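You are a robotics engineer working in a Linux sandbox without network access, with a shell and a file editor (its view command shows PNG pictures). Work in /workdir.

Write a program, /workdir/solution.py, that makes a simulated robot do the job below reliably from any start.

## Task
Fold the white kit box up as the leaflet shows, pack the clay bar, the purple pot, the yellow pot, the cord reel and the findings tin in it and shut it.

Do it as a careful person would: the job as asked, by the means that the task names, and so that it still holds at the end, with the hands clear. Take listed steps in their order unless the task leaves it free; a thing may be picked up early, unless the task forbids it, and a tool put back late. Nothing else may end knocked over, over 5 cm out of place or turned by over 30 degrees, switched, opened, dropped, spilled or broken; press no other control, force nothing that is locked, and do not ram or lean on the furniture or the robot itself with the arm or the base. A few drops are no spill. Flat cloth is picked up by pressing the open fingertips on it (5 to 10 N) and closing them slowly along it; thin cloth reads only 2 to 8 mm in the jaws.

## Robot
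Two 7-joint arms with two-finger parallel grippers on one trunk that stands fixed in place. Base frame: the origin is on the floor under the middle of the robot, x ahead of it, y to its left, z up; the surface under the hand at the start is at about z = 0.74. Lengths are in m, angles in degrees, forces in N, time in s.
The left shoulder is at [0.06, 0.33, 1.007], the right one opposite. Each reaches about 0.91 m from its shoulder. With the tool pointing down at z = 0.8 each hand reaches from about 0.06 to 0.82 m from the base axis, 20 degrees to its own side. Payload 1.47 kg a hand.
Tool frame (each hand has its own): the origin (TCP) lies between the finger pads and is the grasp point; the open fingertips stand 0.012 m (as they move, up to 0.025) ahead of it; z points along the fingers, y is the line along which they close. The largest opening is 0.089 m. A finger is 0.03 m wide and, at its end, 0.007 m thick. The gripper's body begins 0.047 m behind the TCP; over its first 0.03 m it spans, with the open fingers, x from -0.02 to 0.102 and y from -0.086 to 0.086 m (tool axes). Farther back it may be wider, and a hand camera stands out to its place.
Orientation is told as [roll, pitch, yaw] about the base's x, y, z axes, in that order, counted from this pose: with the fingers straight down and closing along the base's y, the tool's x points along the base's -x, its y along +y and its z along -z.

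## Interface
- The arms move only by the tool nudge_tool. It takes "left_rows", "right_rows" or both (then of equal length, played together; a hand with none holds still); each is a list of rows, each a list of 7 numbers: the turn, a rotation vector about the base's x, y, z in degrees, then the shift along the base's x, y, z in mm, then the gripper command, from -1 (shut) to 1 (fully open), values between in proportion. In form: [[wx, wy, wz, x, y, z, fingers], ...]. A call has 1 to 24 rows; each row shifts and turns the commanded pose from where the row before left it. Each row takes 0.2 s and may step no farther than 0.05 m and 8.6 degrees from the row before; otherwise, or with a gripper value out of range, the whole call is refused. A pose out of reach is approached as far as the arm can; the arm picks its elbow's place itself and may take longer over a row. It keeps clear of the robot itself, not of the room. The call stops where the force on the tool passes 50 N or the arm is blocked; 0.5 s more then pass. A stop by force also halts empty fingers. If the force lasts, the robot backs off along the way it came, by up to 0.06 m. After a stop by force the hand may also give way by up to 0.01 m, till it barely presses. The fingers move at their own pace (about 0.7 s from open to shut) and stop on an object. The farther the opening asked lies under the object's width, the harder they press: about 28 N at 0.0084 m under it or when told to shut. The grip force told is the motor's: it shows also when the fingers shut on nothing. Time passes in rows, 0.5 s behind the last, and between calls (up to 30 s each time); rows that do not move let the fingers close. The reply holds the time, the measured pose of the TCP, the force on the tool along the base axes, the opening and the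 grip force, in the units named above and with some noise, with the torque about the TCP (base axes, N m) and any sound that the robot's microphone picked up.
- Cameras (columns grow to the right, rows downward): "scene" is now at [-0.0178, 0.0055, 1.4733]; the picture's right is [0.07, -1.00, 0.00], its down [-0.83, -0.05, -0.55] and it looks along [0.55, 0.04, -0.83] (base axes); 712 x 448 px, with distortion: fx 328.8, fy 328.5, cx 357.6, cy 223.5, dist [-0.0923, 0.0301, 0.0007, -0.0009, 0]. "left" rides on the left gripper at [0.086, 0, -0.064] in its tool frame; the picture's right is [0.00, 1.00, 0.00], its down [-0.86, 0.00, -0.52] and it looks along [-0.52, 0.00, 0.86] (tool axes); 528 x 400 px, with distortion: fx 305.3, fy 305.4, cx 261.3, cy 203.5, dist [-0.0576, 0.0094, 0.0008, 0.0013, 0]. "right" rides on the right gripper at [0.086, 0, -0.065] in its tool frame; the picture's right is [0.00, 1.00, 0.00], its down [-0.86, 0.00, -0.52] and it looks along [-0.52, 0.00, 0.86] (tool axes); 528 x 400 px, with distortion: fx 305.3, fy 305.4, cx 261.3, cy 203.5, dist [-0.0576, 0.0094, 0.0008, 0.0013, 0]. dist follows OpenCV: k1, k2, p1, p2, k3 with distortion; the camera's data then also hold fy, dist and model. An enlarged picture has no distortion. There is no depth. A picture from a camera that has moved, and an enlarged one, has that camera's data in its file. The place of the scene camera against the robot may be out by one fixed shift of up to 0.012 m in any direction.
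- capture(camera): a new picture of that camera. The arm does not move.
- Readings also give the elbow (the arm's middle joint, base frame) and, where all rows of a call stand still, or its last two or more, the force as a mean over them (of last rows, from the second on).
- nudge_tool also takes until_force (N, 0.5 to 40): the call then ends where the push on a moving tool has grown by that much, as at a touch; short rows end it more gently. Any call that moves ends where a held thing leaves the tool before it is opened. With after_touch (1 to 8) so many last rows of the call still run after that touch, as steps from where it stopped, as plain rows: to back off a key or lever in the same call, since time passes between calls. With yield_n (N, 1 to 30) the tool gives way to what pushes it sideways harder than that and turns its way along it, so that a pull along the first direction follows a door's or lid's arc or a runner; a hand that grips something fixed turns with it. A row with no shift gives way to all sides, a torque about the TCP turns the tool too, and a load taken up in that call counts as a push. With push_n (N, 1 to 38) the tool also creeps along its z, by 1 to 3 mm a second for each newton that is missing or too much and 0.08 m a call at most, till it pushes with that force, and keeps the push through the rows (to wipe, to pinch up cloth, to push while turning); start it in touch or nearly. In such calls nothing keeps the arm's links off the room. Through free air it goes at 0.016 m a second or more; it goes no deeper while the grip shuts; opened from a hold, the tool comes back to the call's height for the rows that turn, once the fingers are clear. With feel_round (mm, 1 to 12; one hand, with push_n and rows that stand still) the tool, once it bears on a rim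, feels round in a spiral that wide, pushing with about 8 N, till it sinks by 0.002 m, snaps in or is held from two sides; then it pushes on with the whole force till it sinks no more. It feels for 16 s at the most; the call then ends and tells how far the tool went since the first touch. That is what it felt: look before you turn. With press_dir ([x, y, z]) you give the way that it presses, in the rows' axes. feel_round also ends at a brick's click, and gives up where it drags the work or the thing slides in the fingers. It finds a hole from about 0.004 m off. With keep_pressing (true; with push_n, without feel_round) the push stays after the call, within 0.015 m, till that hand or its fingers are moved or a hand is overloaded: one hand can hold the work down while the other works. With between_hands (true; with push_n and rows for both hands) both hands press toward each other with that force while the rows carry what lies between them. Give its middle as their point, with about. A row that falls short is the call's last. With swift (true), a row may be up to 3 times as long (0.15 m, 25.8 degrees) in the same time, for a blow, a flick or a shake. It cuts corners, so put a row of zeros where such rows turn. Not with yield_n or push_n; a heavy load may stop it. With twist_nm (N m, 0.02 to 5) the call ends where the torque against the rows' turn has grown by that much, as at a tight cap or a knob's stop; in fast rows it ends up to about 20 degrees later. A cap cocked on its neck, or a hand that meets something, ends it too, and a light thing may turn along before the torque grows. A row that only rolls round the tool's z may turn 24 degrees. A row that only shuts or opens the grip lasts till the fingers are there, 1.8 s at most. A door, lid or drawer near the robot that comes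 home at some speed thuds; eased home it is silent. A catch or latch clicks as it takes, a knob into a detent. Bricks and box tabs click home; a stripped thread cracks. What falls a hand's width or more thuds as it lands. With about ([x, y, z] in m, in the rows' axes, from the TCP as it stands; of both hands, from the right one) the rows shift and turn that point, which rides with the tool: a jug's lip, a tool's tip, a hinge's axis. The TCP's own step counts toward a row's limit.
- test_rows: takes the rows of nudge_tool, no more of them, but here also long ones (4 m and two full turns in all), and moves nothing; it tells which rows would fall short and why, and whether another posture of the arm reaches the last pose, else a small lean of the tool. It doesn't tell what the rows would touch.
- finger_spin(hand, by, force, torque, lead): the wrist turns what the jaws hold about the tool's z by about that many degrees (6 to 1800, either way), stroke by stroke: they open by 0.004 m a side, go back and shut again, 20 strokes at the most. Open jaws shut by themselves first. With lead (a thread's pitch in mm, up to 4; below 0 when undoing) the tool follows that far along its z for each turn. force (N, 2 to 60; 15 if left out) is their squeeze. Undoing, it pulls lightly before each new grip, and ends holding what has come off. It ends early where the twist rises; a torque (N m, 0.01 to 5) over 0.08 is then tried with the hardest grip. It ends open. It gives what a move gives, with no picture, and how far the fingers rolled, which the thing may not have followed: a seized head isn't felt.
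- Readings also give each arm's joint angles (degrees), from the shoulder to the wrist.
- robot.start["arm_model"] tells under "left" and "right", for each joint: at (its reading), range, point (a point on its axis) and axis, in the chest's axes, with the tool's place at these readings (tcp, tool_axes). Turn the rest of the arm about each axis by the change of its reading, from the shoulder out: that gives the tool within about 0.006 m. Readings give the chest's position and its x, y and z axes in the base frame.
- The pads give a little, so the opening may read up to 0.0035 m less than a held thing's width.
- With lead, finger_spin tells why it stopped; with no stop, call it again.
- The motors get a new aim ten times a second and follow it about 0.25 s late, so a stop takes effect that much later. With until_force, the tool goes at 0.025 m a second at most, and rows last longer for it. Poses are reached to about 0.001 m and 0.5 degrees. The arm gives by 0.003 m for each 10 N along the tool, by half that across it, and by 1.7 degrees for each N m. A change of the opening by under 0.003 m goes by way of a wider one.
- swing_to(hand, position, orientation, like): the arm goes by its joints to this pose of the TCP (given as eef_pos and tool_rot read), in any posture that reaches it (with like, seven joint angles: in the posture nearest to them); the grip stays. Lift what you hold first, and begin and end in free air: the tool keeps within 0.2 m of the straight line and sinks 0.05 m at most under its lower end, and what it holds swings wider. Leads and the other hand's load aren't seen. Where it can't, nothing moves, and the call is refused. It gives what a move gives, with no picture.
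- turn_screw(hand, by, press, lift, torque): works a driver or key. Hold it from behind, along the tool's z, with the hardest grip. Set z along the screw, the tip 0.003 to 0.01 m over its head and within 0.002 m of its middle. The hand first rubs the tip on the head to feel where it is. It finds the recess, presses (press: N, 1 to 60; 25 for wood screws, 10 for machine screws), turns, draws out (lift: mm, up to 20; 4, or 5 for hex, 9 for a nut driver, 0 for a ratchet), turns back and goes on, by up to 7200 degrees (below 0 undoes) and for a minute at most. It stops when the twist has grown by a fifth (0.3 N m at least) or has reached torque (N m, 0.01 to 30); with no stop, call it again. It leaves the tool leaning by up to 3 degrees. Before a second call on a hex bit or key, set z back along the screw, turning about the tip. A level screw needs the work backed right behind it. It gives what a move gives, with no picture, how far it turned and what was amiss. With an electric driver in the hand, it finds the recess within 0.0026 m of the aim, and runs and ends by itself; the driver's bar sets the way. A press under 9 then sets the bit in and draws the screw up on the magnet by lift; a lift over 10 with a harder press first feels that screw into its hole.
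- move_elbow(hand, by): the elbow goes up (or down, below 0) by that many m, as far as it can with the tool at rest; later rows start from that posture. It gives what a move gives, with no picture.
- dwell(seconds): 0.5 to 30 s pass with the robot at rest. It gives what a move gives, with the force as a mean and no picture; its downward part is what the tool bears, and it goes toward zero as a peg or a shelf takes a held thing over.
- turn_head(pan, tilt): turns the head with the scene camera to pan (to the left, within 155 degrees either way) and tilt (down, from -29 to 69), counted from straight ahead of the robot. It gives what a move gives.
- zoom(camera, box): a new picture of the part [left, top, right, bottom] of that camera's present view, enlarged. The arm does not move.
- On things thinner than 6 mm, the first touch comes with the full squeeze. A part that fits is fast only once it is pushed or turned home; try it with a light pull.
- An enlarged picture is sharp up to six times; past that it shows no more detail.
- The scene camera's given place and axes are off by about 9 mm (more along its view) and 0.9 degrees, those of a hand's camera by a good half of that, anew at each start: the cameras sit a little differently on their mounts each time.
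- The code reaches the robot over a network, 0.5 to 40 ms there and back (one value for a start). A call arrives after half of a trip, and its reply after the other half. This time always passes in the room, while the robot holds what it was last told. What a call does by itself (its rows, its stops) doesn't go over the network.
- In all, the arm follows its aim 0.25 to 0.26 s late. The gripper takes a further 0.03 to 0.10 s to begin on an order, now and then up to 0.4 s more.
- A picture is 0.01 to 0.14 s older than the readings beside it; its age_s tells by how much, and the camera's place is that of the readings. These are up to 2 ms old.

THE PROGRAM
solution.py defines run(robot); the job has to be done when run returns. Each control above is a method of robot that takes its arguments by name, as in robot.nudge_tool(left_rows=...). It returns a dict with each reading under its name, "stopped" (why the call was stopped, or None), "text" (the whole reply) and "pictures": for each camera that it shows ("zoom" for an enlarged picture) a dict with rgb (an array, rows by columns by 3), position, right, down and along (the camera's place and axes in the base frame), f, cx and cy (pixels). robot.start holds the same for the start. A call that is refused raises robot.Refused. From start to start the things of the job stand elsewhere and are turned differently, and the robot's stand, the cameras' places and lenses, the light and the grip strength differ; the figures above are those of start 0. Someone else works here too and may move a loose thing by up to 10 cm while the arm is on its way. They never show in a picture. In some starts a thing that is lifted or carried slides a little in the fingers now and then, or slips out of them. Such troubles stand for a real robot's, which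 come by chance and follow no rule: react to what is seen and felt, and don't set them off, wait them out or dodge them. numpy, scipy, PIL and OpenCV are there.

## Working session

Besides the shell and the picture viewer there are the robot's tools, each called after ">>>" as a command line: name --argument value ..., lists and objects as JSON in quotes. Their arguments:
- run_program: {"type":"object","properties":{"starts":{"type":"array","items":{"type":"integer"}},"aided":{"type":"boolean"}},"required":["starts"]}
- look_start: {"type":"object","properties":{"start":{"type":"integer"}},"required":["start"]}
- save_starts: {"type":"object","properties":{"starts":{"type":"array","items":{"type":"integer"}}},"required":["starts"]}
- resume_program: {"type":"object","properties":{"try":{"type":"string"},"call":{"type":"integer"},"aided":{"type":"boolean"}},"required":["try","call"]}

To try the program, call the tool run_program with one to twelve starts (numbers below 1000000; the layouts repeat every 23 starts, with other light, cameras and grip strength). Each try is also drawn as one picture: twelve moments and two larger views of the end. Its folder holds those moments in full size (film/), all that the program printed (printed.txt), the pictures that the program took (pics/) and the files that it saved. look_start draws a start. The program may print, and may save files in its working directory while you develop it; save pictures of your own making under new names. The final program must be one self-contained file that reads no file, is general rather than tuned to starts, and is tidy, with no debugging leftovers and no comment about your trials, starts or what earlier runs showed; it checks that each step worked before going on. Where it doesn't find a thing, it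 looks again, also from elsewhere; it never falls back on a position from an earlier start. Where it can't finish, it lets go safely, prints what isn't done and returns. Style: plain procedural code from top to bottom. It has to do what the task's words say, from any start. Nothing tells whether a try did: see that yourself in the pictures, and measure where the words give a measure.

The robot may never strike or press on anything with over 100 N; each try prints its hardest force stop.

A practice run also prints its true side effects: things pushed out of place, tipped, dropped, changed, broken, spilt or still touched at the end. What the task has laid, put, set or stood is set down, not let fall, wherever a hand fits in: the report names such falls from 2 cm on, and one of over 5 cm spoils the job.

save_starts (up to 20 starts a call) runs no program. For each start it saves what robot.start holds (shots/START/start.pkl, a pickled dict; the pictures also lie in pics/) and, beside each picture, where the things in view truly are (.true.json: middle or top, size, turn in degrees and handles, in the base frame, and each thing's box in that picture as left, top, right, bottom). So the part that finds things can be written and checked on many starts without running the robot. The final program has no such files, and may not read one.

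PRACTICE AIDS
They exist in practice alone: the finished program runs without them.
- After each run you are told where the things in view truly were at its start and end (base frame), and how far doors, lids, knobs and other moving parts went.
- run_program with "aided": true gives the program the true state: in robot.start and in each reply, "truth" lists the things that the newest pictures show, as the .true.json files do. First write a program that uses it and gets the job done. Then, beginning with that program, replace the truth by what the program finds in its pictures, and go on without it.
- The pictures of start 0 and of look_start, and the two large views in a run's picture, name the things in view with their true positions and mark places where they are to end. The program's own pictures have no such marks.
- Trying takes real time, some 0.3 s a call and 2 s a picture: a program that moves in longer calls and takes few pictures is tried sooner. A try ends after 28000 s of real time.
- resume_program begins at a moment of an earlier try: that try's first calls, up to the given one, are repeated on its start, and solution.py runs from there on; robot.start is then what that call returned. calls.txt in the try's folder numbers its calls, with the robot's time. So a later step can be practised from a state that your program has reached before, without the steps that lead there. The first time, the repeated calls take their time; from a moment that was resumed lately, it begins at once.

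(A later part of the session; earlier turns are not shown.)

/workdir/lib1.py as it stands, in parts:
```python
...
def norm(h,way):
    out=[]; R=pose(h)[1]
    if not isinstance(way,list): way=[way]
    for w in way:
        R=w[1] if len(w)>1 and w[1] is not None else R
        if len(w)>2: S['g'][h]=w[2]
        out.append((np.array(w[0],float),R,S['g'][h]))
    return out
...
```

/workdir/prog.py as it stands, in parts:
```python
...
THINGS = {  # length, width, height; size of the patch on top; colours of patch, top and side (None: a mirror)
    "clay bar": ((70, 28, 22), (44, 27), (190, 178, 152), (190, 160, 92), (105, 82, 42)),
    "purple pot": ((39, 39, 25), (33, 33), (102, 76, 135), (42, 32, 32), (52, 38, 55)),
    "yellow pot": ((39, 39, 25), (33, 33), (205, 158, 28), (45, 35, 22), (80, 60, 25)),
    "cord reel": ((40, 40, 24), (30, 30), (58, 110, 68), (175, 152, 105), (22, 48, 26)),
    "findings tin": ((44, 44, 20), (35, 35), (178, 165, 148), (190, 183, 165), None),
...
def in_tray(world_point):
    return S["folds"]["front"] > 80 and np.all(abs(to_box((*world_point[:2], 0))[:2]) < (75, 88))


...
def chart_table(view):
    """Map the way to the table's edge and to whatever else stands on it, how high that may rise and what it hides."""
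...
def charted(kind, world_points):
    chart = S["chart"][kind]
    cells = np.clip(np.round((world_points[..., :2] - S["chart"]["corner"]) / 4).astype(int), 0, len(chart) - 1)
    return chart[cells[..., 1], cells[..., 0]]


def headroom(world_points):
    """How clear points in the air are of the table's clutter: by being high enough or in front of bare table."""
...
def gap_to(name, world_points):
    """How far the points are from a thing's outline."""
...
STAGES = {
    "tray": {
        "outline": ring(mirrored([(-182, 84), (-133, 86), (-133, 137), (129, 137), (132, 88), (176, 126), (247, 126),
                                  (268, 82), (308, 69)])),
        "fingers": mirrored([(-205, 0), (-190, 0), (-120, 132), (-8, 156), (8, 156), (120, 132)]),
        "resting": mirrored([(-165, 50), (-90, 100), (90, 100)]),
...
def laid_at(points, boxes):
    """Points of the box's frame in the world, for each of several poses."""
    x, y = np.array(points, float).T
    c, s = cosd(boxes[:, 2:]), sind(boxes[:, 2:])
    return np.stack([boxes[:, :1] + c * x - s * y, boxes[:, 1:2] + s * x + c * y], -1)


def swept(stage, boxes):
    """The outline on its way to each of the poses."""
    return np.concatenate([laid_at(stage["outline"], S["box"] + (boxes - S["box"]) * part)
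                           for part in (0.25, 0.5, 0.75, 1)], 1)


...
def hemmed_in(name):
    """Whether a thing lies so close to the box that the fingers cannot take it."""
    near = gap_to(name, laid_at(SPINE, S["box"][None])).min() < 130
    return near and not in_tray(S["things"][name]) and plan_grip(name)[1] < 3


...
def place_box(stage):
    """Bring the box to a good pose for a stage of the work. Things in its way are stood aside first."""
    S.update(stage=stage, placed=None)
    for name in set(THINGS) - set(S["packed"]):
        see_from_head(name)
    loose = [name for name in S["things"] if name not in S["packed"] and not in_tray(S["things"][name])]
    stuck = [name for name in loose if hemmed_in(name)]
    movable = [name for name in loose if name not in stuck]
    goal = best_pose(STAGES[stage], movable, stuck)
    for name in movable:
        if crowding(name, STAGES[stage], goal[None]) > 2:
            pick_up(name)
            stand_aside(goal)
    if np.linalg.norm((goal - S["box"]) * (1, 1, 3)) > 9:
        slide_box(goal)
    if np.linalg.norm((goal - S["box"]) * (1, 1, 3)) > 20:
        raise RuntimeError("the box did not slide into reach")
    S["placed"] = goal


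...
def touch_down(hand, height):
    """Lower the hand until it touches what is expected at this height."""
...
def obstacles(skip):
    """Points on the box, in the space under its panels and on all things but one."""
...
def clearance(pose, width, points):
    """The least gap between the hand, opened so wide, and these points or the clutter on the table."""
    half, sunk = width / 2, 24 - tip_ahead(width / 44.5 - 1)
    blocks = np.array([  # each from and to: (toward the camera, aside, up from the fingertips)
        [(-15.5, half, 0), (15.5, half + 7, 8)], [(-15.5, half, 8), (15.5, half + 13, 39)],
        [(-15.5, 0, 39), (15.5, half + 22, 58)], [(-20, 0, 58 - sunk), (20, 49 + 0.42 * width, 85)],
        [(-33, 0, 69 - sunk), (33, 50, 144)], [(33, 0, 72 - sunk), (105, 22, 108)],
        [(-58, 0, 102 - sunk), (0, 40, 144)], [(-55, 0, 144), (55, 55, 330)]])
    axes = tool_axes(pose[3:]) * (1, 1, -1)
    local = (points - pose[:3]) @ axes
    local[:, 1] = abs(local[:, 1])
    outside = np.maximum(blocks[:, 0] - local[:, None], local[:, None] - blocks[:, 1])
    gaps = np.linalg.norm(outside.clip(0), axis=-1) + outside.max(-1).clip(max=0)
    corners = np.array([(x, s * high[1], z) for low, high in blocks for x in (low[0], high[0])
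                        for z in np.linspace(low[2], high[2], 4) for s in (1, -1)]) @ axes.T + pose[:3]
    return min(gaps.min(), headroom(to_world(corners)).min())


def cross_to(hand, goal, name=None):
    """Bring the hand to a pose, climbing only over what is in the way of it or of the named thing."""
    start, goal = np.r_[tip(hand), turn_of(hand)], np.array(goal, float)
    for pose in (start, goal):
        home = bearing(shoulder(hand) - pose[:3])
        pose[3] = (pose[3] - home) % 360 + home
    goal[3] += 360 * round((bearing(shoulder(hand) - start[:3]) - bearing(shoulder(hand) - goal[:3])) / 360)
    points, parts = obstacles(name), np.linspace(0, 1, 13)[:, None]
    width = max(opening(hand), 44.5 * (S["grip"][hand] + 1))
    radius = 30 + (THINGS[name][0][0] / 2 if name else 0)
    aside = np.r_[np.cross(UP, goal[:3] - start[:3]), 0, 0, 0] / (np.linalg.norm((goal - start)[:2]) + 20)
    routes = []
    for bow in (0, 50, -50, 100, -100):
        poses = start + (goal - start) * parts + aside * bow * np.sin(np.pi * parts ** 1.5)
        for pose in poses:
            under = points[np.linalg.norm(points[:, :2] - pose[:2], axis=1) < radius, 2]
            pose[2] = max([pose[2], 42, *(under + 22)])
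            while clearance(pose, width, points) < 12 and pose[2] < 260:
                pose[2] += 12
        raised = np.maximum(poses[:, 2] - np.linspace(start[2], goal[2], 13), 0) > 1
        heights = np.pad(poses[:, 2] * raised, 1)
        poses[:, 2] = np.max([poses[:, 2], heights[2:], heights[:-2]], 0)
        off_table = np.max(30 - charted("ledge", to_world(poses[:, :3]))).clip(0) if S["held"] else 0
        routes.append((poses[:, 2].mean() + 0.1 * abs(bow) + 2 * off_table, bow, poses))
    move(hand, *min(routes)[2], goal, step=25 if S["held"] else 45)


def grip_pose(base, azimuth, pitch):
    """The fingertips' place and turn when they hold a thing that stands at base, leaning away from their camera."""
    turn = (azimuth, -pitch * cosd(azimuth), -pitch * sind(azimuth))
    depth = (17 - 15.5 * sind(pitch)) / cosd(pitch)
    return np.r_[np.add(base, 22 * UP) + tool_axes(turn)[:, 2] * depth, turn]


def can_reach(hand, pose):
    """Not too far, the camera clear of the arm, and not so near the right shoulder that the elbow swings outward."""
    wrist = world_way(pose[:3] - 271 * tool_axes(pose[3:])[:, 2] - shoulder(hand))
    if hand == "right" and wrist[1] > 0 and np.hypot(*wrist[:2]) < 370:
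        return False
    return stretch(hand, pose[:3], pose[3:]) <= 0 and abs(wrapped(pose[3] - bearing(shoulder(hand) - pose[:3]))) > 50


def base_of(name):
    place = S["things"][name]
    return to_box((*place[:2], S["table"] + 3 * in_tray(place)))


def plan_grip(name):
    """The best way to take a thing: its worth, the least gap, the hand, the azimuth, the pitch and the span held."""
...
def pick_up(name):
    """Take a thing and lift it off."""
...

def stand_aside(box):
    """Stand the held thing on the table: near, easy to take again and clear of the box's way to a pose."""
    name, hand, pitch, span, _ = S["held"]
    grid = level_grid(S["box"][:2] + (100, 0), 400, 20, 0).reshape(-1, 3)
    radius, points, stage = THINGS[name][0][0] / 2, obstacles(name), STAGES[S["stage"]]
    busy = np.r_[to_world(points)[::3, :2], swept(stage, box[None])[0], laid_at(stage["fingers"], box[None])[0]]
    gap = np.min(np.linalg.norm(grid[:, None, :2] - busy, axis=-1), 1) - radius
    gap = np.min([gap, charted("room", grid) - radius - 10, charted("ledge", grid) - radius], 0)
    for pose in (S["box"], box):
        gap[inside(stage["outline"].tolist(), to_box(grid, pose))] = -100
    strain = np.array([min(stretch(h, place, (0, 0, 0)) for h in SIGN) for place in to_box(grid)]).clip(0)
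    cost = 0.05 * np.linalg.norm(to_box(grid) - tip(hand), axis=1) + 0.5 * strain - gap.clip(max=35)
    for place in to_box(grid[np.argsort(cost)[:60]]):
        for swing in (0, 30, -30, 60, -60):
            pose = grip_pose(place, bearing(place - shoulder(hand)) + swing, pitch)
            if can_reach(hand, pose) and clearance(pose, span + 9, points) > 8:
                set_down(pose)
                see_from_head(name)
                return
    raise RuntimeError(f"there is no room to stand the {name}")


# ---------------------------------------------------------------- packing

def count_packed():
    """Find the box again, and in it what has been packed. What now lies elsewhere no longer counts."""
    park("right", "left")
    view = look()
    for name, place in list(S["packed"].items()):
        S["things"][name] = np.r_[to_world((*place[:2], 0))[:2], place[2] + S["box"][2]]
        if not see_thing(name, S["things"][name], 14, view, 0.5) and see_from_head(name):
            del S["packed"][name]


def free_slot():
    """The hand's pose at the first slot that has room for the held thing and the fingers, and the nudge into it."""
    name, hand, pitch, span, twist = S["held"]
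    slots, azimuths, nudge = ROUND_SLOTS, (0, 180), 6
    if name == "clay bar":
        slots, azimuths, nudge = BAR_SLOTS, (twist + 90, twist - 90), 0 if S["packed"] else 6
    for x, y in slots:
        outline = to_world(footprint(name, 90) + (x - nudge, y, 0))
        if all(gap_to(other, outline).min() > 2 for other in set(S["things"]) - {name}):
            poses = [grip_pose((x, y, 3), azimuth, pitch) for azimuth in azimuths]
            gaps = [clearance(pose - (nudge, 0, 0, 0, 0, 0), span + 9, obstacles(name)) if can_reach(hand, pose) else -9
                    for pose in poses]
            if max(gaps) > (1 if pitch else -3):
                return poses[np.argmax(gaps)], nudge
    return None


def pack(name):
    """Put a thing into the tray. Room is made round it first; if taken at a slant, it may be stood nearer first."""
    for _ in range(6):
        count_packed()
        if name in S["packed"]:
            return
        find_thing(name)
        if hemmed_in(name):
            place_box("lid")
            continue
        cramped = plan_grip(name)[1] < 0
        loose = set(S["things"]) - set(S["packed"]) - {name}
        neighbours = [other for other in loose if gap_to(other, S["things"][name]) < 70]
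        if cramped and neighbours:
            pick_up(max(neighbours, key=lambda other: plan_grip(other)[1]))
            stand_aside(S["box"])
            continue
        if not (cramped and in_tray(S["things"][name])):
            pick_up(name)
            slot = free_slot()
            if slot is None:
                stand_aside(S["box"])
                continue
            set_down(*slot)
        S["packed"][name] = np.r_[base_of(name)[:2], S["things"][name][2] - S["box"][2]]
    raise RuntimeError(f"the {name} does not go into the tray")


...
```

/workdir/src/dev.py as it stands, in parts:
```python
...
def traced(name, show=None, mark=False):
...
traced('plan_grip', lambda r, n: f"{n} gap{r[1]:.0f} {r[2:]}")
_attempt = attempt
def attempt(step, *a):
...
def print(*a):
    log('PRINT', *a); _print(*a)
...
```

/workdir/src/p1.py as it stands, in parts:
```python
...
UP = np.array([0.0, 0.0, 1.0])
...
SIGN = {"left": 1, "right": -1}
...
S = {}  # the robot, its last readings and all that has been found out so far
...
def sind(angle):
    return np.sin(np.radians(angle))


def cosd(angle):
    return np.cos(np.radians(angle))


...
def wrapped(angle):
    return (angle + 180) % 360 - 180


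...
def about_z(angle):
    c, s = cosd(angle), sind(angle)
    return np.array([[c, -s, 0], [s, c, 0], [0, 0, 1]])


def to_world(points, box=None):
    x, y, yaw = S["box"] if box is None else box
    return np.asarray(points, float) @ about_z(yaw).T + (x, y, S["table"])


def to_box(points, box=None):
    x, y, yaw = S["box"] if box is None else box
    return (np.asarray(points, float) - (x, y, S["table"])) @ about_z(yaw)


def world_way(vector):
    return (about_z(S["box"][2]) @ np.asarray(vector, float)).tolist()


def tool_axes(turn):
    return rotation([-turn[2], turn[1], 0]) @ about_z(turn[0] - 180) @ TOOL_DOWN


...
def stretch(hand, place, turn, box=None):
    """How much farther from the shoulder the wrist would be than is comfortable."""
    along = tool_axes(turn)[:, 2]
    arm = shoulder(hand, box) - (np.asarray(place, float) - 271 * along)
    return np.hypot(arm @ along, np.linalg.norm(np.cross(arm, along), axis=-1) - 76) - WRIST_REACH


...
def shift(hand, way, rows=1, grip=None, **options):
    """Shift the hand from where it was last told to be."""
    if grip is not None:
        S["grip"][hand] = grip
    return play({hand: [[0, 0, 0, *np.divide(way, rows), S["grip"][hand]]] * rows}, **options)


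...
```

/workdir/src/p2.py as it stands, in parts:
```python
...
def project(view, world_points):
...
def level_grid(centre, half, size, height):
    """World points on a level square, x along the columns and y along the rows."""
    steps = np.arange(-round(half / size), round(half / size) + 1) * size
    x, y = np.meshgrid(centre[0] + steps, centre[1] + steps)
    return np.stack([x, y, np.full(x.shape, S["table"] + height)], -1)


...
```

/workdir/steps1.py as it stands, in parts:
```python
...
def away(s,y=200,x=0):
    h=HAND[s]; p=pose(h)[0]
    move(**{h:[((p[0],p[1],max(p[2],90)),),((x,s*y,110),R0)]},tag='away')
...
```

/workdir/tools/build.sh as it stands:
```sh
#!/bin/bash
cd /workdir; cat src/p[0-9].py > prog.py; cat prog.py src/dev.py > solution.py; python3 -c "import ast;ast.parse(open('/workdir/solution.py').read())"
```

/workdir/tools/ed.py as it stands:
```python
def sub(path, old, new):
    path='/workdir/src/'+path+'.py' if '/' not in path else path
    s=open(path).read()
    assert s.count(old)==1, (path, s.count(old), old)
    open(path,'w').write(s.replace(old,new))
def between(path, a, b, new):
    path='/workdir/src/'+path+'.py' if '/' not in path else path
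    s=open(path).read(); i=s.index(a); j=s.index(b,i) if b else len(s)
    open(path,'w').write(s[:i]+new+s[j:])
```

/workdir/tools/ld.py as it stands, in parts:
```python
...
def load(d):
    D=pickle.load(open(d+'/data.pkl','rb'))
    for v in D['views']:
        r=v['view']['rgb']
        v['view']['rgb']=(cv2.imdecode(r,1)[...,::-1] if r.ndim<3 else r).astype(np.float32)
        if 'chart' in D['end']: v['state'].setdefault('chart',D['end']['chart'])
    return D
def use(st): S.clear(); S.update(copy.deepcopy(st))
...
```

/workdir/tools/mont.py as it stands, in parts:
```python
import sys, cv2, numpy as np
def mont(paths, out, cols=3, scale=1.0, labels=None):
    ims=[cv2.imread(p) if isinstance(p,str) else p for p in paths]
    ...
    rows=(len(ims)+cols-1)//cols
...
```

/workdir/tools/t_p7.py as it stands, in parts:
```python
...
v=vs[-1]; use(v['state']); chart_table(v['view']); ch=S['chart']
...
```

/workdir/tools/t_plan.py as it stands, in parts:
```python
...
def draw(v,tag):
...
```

View /workdir/view/a.png

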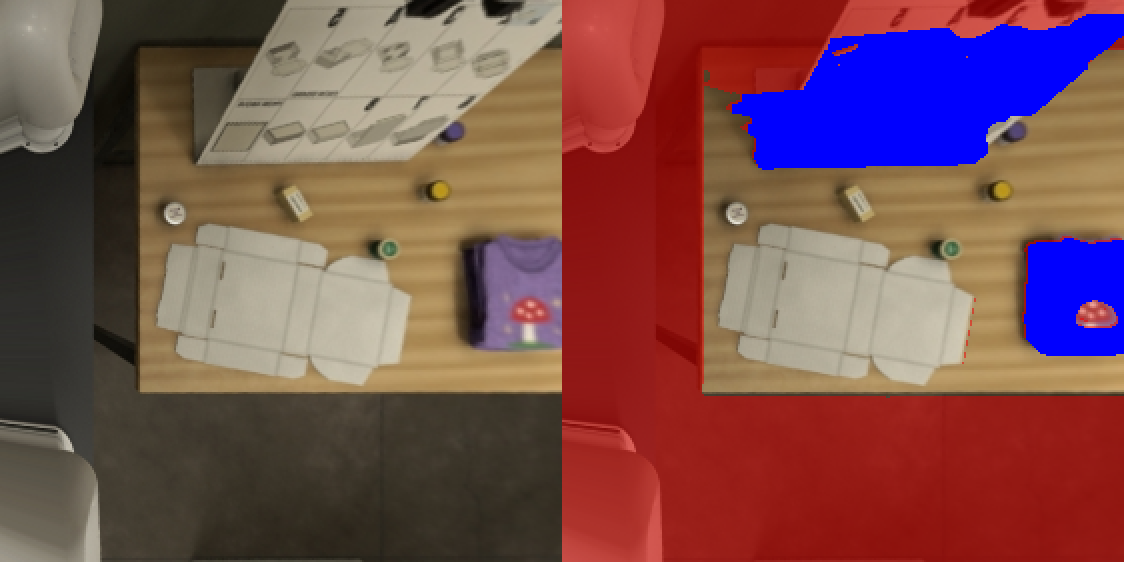

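View /workdir/view/b.png

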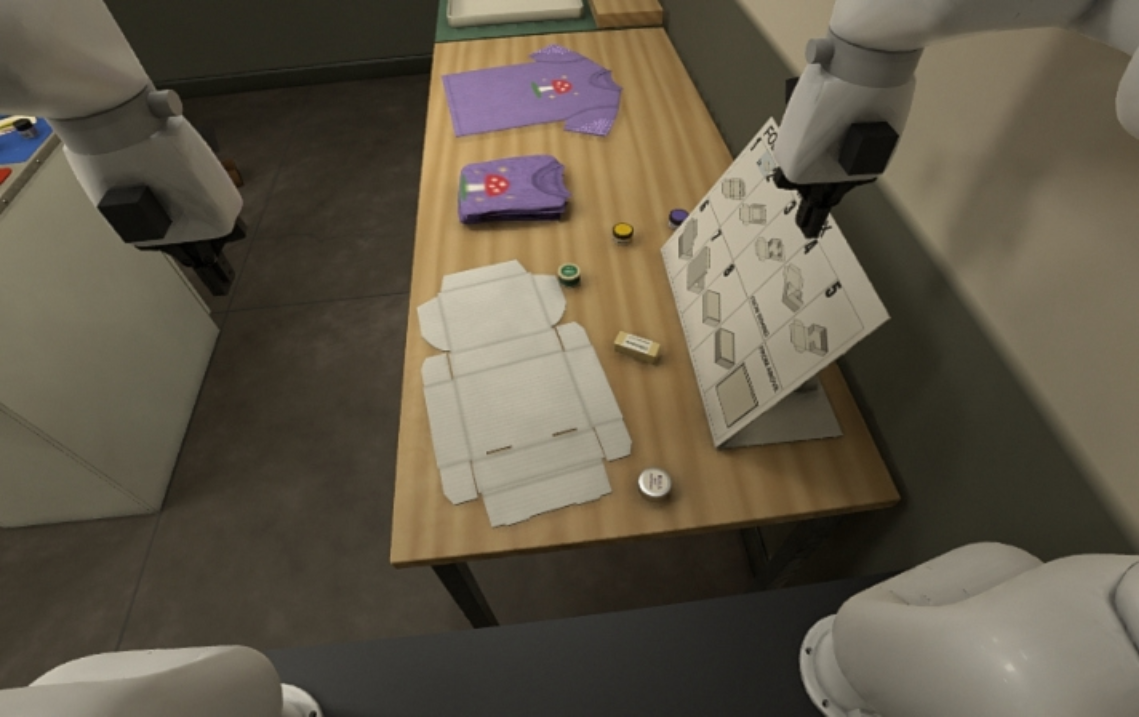

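```bash
cd /workdir && cat > tools/t_p7b.py <<'EOF'
exec(open('/workdir/tools/ld.py').read())
for k in (7,19,20):
    T=json.load(open(glob.glob(f'shots/{k}/pics/*scene.true.json')[0]))
    T=T if isinstance(T,list) else T.get('things',T)
    for t in T:
        if 'kit box' not in t['name']: print(k,{a:b for a,b in t.items() if a!='box'})
EOF
python3 tools/t_p7b.py | cut -c1-220
```

```text
7 {'name': 'clay bar', 'centre': [0.555, -0.164, 0.751], 'size': [0.07, 0.028, 0.022], 'yaw': 59.0, 'tilt': 0, 'foot_top_z': [0.74, 0.762]}
7 {'name': 'purple pot', 'centre': [0.856, -0.303, 0.752], 'size': [0.039, 0.039, 0.025], 'yaw': -173.0, 'tilt': 0, 'foot_top_z': [0.74, 0.765]}
7 {'name': 'yellow pot', 'centre': [0.828, -0.188, 0.752], 'size': [0.039, 0.039, 0.025], 'yaw': -142.0, 'tilt': 0, 'foot_top_z': [0.74, 0.765]}
7 {'name': 'cord reel', 'centre': [0.73, -0.075, 0.752], 'size': [0.04, 0.04, 0.024], 'yaw': 83.0, 'tilt': 0, 'foot_top_z': [0.74, 0.764]}
7 {'name': 'findings tin', 'centre': [0.318, -0.145, 0.75], 'size': [0.044, 0.044, 0.02], 'yaw': 167.0, 'tilt': 0, 'foot_top_z': [0.74, 0.76]}
7 {'name': 'leaflet', 'centre': [0.573, -0.344, 0.873], 'size': [0.42, 0.193, 0.265], 'yaw': 179.0, 'tilt': 0, 'foot_top_z': [0.74, 1.005]}
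19 {'name': 'clay bar', 'centre': [0.734, -0.202, 0.751], 'size': [0.07, 0.028, 0.022], 'yaw': -162.0, 'tilt': 0, 'foot_top_z': [0.74, 0.762]}
19 {'name': 'purple pot', 'centre': [0.881, -0.238, 0.752], 'size': [0.039, 0.039, 0.025], 'yaw': 87.0, 'tilt': 0, 'foot_top_z': [0.74, 0.765]}
19 {'name': 'yellow pot', 'centre': [0.831, -0.108, 0.752], 'size': [0.039, 0.039, 0.025], 'yaw': -5.0, 'tilt': 0, 'foot_top_z': [0.74, 0.765]}
19 {'name': 'cord reel', 'centre': [0.609, -0.184, 0.752], 'size': [0.04, 0.04, 0.024], 'yaw': -114.0, 'tilt': 0, 'foot_top_z': [0.74, 0.764]}
19 {'name': 'findings tin', 'centre': [0.542, -0.147, 0.75], 'size': [0.044, 0.044, 0.02], 'yaw': -175.0, 'tilt': 0, 'foot_top_z': [0.74, 0.76]}
19 {'name': 'leaflet', 'centre': [0.61, -0.358, 0.873], 'size': [0.42, 0.193, 0.265], 'yaw': -180.0, 'tilt': 0, 'foot_top_z': [0.74, 1.005]}
20 {'name': 'clay bar', 'centre': [0.681, -0.177, 0.751], 'size': [0.07, 0.028, 0.022], 'yaw': -111.0, 'tilt': 0, 'foot_top_z': [0.74, 0.762]}
20 {'name': 'purple pot', 'centre': [0.758, -0.172, 0.752], 'size': [0.039, 0.039, 0.025], 'yaw': 161.0, 'tilt': 0, 'foot_top_z': [0.74, 0.765]}
20 {'name': 'yellow pot', 'centre': [0.857, -0.264, 0.752], 'size': [0.039, 0.039, 0.025], 'yaw': -93.0, 'tilt': 0, 'foot_top_z': [0.74, 0.765]}
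20 {'name': 'cord reel', 'centre': [0.453, -0.164, 0.752], 'size': [0.04, 0.04, 0.024], 'yaw': 90.0, 'tilt': 0, 'foot_top_z': [0.74, 0.764]}
20 {'name': 'findings tin', 'centre': [0.325, -0.259, 0.75], 'size': [0.044, 0.044, 0.02], 'yaw': -70.0, 'tilt': 0, 'foot_top_z': [0.74, 0.76]}
20 {'name': 'leaflet', 'centre': [0.6, -0.347, 0.873], 'size': [0.42, 0.193, 0.265], 'yaw': -180.0, 'tilt': 0, 'foot_top_z': [0.74, 1.005]}
```

```bash
cd /workdir && cat >> tools/t_p7.py <<'EOF'
c=np.array([573,-344,740.]); R=about_z(-1)
pts=np.array([(x,96.5-135*t,265*t) for x in np.linspace(-210,210,85) for t in np.linspace(0,1,60)])@R.T+c
o=v['view']['rgb'].astype(np.uint8)[...,::-1].copy()
for p in project(v['view'],pts[::7]): cv2.circle(o,(int(p[0]),int(p[1])),0,(0,0,255))
cv2.imwrite('view/b.png',cv2.resize(o[20:320,360:600],None,fx=2.5,fy=2.5))
del S['chart']
for hand in SIGN:
 for az in list(range(-60,61,12)):
  print(hand,az,[ (round(clearance(grip_pose(base_of('purple pot'),az,p),55,to_box(pts))) if can_reach(hand,grip_pose(base_of('purple pot'),az,p)) else None) for p in range(0,61,6)])
EOF
python3 tools/t_p7.py | tail -22
```

```text
left -60 [None, None, None, None, None, None, None, None, None, None, None]
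left -48 [None, None, None, None, None, None, None, None, None, None, None]
left -36 [None, None, None, None, None, None, None, None, None, None, None]
left -24 [None, None, None, None, None, None, None, None, None, None, None]
left -12 [None, None, None, None, None, None, None, None, None, None, None]
left 0 [None, None, None, None, None, None, None, None, None, None, None]
left 12 [None, None, None, None, None, None, None, None, None, None, None]
left 24 [None, None, None, None, None, None, None, None, None, None, None]
left 36 [None, None, None, None, None, None, None, None, None, None, None]
left 48 [None, None, None, None, None, None, None, None, None, None, None]
left 60 [None, None, None, None, None, None, None, None, None, None, None]
right -60 [None, None, None, None, None, None, None, None, None, None, None]
right -48 [None, None, None, None, None, None, None, -13, -15, -18, -18]
right -36 [None, None, None, None, None, -14, -18, -22, -24, -25, -25]
right -24 [None, None, None, None, None, -20, -24, -25, -25, -24, -23]
right -12 [None, None, None, None, -20, -21, -24, -27, -27, -27, -27]
right 0 [None, None, None, None, -27, -27, -27, -27, -27, -27, -25]
right 12 [None, None, None, None, None, -27, -27, -27, -27, -27, -27]
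right 24 [None, None, None, None, None, -27, -27, -27, -27, -19, -14]
right 36 [None, None, None, None, None, None, -27, -23, -14, -10, -6]
right 48 [None, None, None, None, None, None, None, None, -4, -1, 2]
right 60 [None, None, None, None, None, None, None, None, None, None, None]
```

View /workdir/view/b.png

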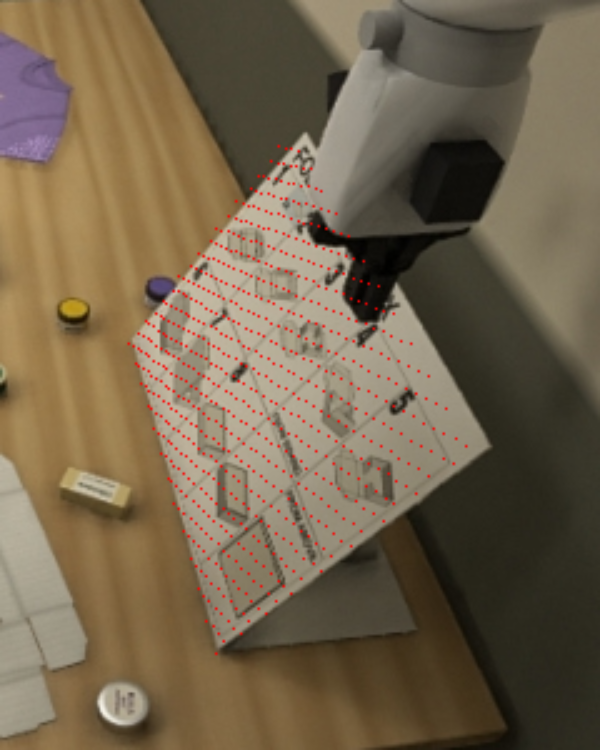

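```bash
cd /workdir && cat > tools/t_p7c.py <<'EOF'
exec(open('/workdir/tools/ld.py').read())
D=load('runs/078_start7')
vs=[v for v in D['views'] if v['n']<=48 and v['view']['camera']=='scene' and abs(v['view']['focus'][0])<400]
v=vs[-1]; use(v['state'])
px=np.array([(222,655),(492,447),(305,132),(132,345)])/2.5+(360,20)-0.3
def corners(p,c,yaw): return np.array([(-210,p[0],p[1]),(-210,p[2],p[3]),(210,p[2],p[3]),(210,p[0],p[1])])@about_z(yaw).T+c+(p[4],0,0)
r=least_squares(lambda p:(project(v['view'],corners(p,np.array([573,-344,740.]),-1))-px).ravel(),[96,0,-40,265,0])
print(r.x,r.fun)
p=r.x
del S['chart']; S['box']=np.zeros(3)
for name,c,yaw,pot in (('7',(573,-344,740),-1,(856,-303)),('19',(610,-358,740),0,(881,-238)),('20',(600,-347,740),0,(857,-264))):
  pts=np.array([(x,p[0]+(p[2]-p[0])*t,p[1]+(p[3]-p[1])*t) for x in np.linspace(-210,210,85) for t in np.linspace(0,1,60)])@about_z(yaw).T+c
  pts=to_box(pts[pts[:,0]>600])
  print(name)
  for az in range(-72,13,12):
    row=[]
    for pi in range(12,73,6):
        pose=grip_pose((*pot,0),az,pi); st=stretch('right',pose[:3],pose[3:])
        row.append('   .  ' if st>14 else f"{clearance(pose,55,pts):4.0f}{'*' if st>0 else ' '} ")
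    print(f'{az:4d}',''.join(row))
EOF
python3 tools/t_p7c.py
```

```text
[ 92.6  -1.7 -53.6 267.9  -0.1] [-0.5 -0.1  0.   0.2  0.  -0.2  0.6 -0. ]
7
 -72    .     .     .     .     .     .     .     .     .     .     .  
 -60    .     .     .     .     .     .     .     .     .     .     .  
 -48    .     .     .     .    -6*   -8*   -9   -10   -10   -12   -13  
 -36    .     .     .   -10*  -12   -15   -18   -18   -20   -21   -23  
 -24    .     .   -10*  -15   -19   -22   -24   -24   -25   -25   -25  
 -12    .     .   -16*  -19   -24   -25   -23   -22   -26   -27   -27  
   0    .     .   -21   -24   -27   -27   -27   -27   -27   -27   -24  
  12    .     .   -27   -27   -27   -27   -27   -27   -27   -27   -27  
19
 -72    .     .     .     .     .     .     .     .     .     .     .  
 -60    .     .     .     .     .     .     .     .     .     .     .  
 -48    .     .     .     .     .     .     .     .     .     .     .  
 -36    .     .     .     .     .     .    16*   15*   13    11     8  
 -24    .     .     .     .     4*    3     2     2    -0    -2    -3  
 -12    .     .     .     1*   -1    -4    -6    -6    -8   -10   -11  
   0    .     .     .     7*    1    -2    -6    -9   -12   -13   -14  
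  12    .     .     .     7*    0    -3    -8   -13   -19   -26   -27  
20
 -72    .     .     .     .     .     .     .     .     .     .     .  
 -60    .     .     .     .     .     .     .     .     .     .     .  
 -48    .     .     .     .     .    -4*   -3*   -2*   -2*   -3*   -4* 
 -36    .     .     .   -14*  -13   -12   -11   -11   -12   -12   -14  
 -24    .     .   -12*  -15   -15   -15   -15   -15   -15   -15   -15  
 -12    .     .   -10*  -10   -14   -15   -15   -15   -17   -18   -21  
   0    .     .   -14*  -16   -17   -20   -21   -23   -25   -27   -27  
  12    .     .   -14*  -20   -24   -25   -27   -27   -27   -27   -23  
```

```bash
cd /workdir && cat > tools/t_p7d.py <<'EOF'
exec(open('/workdir/tools/ld.py').read())
D=load('runs/078_start7')
vs=[v for v in D['views'] if v['n']<=48 and v['view']['camera']=='scene' and abs(v['view']['focus'][0])<400]
v=vs[-1]; use(v['state']); chart_table(v['view']); ch=S.pop('chart')
p=[92.6,0,-53.6,266]
S['box']=np.zeros(3)
for name,c,yaw,pot in (('7',(573,-344,740),-1,(856,-303)),('19',(610,-358,740),0,(881,-238)),('20',(600,-347,740),0,(857,-264))):
  pts=np.array([(x,p[0]+(p[2]-p[0])*t,p[1]+(p[3]-p[1])*t) for x in np.linspace(-210,210,85) for t in np.linspace(0,1,60)])@about_z(yaw).T+c
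  pts=to_box(pts[pts[:,0]>700])
  print(name); res=[]
  for az in range(-120,121,15):
   for ld in range(120,200,10):
    for pi in range(12,61,6):
        turn=(az,pi*cosd(ld),pi*sind(ld)); ax=tool_axes(turn)
        low=abs(ax[2,:2])@(15.5,6.2)
        cor=-(np.sign(ax[2,:2])*(15.5,6.2)*np.clip(abs(ax[2,:2])/0.1,0,1))@ax[:,:2].T
        place=np.array([*pot,25.])-cor
        pose=np.r_[place,turn]
        if stretch('right',place,turn)<5:
            g=clearance(pose,0,pts); g2=0
            if name=='7': S['chart']=ch; g2=clearance(pose,0,pts[:1]); del S['chart']
            res.append((round(g),az,ld,pi,round(g2)))
  res.sort(reverse=True); print(res[:14]); print([r for r in res if abs(wrapped(r[1]-r[2]-180))<6][:6])
  if name=='7': print(sorted(res,key=lambda r:-r[4])[:10])
EOF
python3 tools/t_p7d.py
```

```text
7
[(19, 15, 130, 60, 20), (11, 30, 140, 60, 10), (10, 30, 140, 54, 14), (9, 45, 140, 48, 7), (9, 0, 130, 54, 20), (8, 45, 140, 42, 12), (8, 30, 140, 48, 20), (7, 45, 140, 36, 13), (6, 45, 140, 54, 3), (6, 0, 130, 60, 18), (5, 30, 140, 42, 22), (5, 15, 140, 54, 9), (5, 15, 140, 48, 10), (4, 45, 130, 42, 3)]
[(-2, -45, 130, 48, 6), (-3, -45, 130, 54, 8), (-4, -45, 140, 36, 6), (-5, -45, 140, 42, 8), (-5, -45, 130, 60, 3), (-6, -30, 150, 30, 10)]
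[(-4, 30, 150, 36, 23), (5, 30, 140, 42, 22), (19, 15, 130, 60, 20), (9, 0, 130, 54, 20), (8, 30, 140, 48, 20), (-7, 30, 160, 30, 20), (6, 0, 130, 60, 18), (-4, 30, 150, 42, 18), (3, 15, 140, 42, 17), (-5, 15, 150, 36, 17)]
19
[(65, 45, 150, 60, 0), (65, 45, 150, 54, 0), (64, 45, 150, 48, 0), (56, 60, 160, 48, 0), (56, 60, 160, 42, 0), (54, 30, 150, 60, 0), (54, 30, 150, 54, 0), (54, 30, 150, 48, 0), (53, 60, 150, 42, 0), (52, 60, 150, 48, 0), (51, 60, 160, 54, 0), (49, 60, 150, 54, 0), (48, 45, 160, 48, 0), (48, 45, 160, 42, 0)]
[(36, -30, 150, 48, 0), (35, -30, 150, 54, 0), (34, -30, 150, 60, 0), (27, -15, 170, 36, 0), (26, -15, 160, 42, 0), (24, -15, 170, 42, 0)]
20
[(36, 30, 140, 60, 0), (34, 30, 140, 54, 0), (32, 45, 140, 54, 0), (32, 45, 140, 48, 0), (32, 45, 140, 42, 0), (31, 45, 150, 60, 0), (31, 45, 150, 54, 0), (31, 45, 150, 48, 0), (31, 45, 140, 60, 0), (31, 30, 140, 48, 0), (30, 45, 150, 42, 0), (28, 15, 140, 60, 0), (27, 45, 150, 36, 0), (26, 15, 140, 54, 0)]
[(21, -45, 130, 60, 0), (21, -45, 130, 54, 0), (16, -45, 140, 60, 0), (16, -45, 140, 54, 0), (14, -45, 140, 48, 0), (12, -45, 140, 42, 0)]
```

```bash
cd /workdir && python3 - <<'EOF'
exec(open('tools/ed.py').read())
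between('p7','    corners = np.array([(x, s * high[1], z)','def cross_to','''    skin = np.array([(x, s * high[1], z) for low, high in blocks for x in np.linspace(low[0], high[0], 3)
                     for z in np.linspace(low[2], high[2], 4) for s in (1, 0, -1)]) @ axes.T + pose[:3]
    return min(gaps.min(), headroom(to_world(skin)).min() - 5)


''')
between('p7','def stand_aside(box):','    for pose in (S["box"], box):','''def room_round(world_places, busy):
    """How far places on the table are from its edge, from its clutter and from the busy points."""
    gap = np.min(np.linalg.norm(world_places[:, None, :2] - busy[:, :2], axis=-1), 1)
    return np.min([gap, charted("room", world_places) - 10, charted("ledge", world_places)], 0)


def stand_aside(box):
    """Stand the held thing on the table: near, easy to take again and clear of the box's way to a pose."""
    name, hand, pitch, span, _ = S["held"]
    grid = level_grid(S["box"][:2] + (100, 0), 400, 20, 0).reshape(-1, 3)
    points, stage = obstacles(name), STAGES[S["stage"]]
    busy = np.r_[to_world(points)[::3, :2], swept(stage, box[None])[0], laid_at(stage["fingers"], box[None])[0]]
    gap = room_round(grid, busy) - THINGS[name][0][0] / 2
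''')
sub('p7','''    raise RuntimeError(f"there is no room to stand the {name}")
''','''    raise RuntimeError(f"there is no room to stand the {name}")


def plan_draw(name):
    """How shut fingertips best get onto a thing's top: the least gap, the hand, its pose and the way to draw."""
    top, points = base_of(name) + (THINGS[name][0][2] + 5) * UP, obstacles(name)
    poses = [(hand, np.r_[top, toward + side, lean * cosd(toward), lean * sind(toward)]) for hand in SIGN
             for toward in range(0, 360, 12) for side in (90, -90) for lean in (10, 30, 42, 54)]
    poses = [(clearance(pose, 0, points), hand, pose) for hand, pose in poses if can_reach(hand, pose)]
    if not poses:
        raise RuntimeError(f"the {name} is out of reach")
    gap, hand, pose = max(poses, key=lambda way: min(way[0], 30) - 0.1 * np.linalg.norm(way[2][4:]))

    def worth(way):
        path = pose + np.outer((0.3, 0.6, 1), np.r_[way, 0, 0, 0])
        room = room_round(to_world(path[:, :3]), to_world(points))
        tight = min(*(room - 22), *(clearance(at, 0, points) for at in path), 5)
        far = stretch(hand, path[-1, :3], (0, 0, 0)).clip(0) + 10 * stretch(hand, path[-1, :3], pose[3:]).clip(0)
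        return 8 * tight + min(room[-1], 90) - 0.4 * far

    ways = [length * about_z(toward)[:, 0] for toward in range(0, 360, 12) for length in (50, 80, 110)]
    return gap, hand, pose, max(ways, key=worth)


def draw_out(name):
    """Press on a thing that lies too tight to be gripped and draw it into the open. Tells whether there was room to."""
    gap, hand, pose, way = plan_draw(name)
    if gap < 0:
        return False
    S["grip"][hand] = -1
    cross_to(hand, pose + (0, 0, 20, 0, 0, 0), name)
    touch_down(hand, THINGS[name][0][2])
    shift(hand, (0, 0, 0), 3, push_n=6, press_dir=-UP)
    shift(hand, way, 18, push_n=6, press_dir=-UP)
    S["things"][name] += (*world_way(way)[:2], 0)
    shift(hand, (0, 0, 45), 3)
    return True


def make_room(name):
    """Give the fingers room round a thing: stand a neighbour aside, draw the thing out or slide the box away."""
    place = S["things"][name]
    loose = set(S["things"]) - set(S["packed"]) - {name}
    neighbours = [other for other in loose if gap_to(other, place) < 110 and plan_grip(other)[1] > 2]
    if neighbours:
        pick_up(min(neighbours, key=lambda other: gap_to(other, place)))
        stand_aside(S["box"])
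    elif not draw_out(name):
        place_box("lid")
''')
between('p7','''        if hemmed_in(name):
            place_box("lid")''','''            pick_up(name)
            slot''','''        cramped = plan_grip(name)[1] < 2
        if cramped and not in_tray(S["things"][name]):
            make_room(name)
            continue
        if not cramped:
''')
sub('p7','for _ in range(6):\n        count_packed()','for _ in range(7):\n        count_packed()')
sub('dev',"_attempt = attempt","traced('plan_draw', lambda r, n: f\"{n} gap{r[0]:.0f} {r[1:]}\")\n_attempt = attempt")
EOF
tools/build.sh; cat > tools/t_p7e.py <<'EOF'
exec(open('/workdir/tools/ld.py').read())
D=load('runs/078_start7')
vs=[v for v in D['views'] if v['n']<=48 and v['view']['camera']=='scene' and abs(v['view']['focus'][0])<400]
v=vs[-1]; use(v['state']); chart_table(v['view']); ch=S['chart']
use(D['marks'][337]); S['chart']=ch; S['folds']['lid']=0
for n in THINGS: t=time.time(); print(n,plan_grip(n),time.time()-t)
t=time.time(); print(plan_draw('purple pot'),time.time()-t)
del S['things']['yellow pot']
r=plan_draw('purple pot'); print(r)
S['things']['purple pot'][:2]+=world_way(r[3])[:2]; print(S['things']['purple pot'],plan_grip('purple pot'))
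EOF
python3 tools/t_p7e.py
```

```text
clay bar (np.float64(8.32076664105357), np.float64(6.5), 'left', np.float64(268.23895489634754), 0, 28) 0.45186734199523926
purple pot (np.float64(-72.01698153984988), np.float64(-15.321438082895863), 'right', 0, 24, 39) 0.7436513900756836
yellow pot (np.float64(7.654180857993287), np.float64(23.282464622866552), 'right', 12, 24, 39) 0.7576963901519775
cord reel (np.float64(12.734831062967423), np.float64(29.29537038698555), 'right', 12, 6, 40) 1.5873746871948242
findings tin (np.float64(9.773662256464789), np.float64(38.17415730337081), 'left', 300, 0, 44) 2.0243136882781982
(np.float64(4.063888981169347), 'right', array([ 421.9, -388.2,   30. ,   42. ,  -28.1,   31.2]), array([25. , 43.3,  0. ])) 1.904080867767334
(np.float64(4.063888981169347), 'right', array([ 421.9, -388.2,   30. ,   42. ,  -28.1,   31.2]), array([-11.5, 109.4,   0. ]))
[ 836.2 -195.4    0. ] (np.float64(7.547457667994788), np.float64(21.949131501460847), 'right', 12, 24, 39)
```

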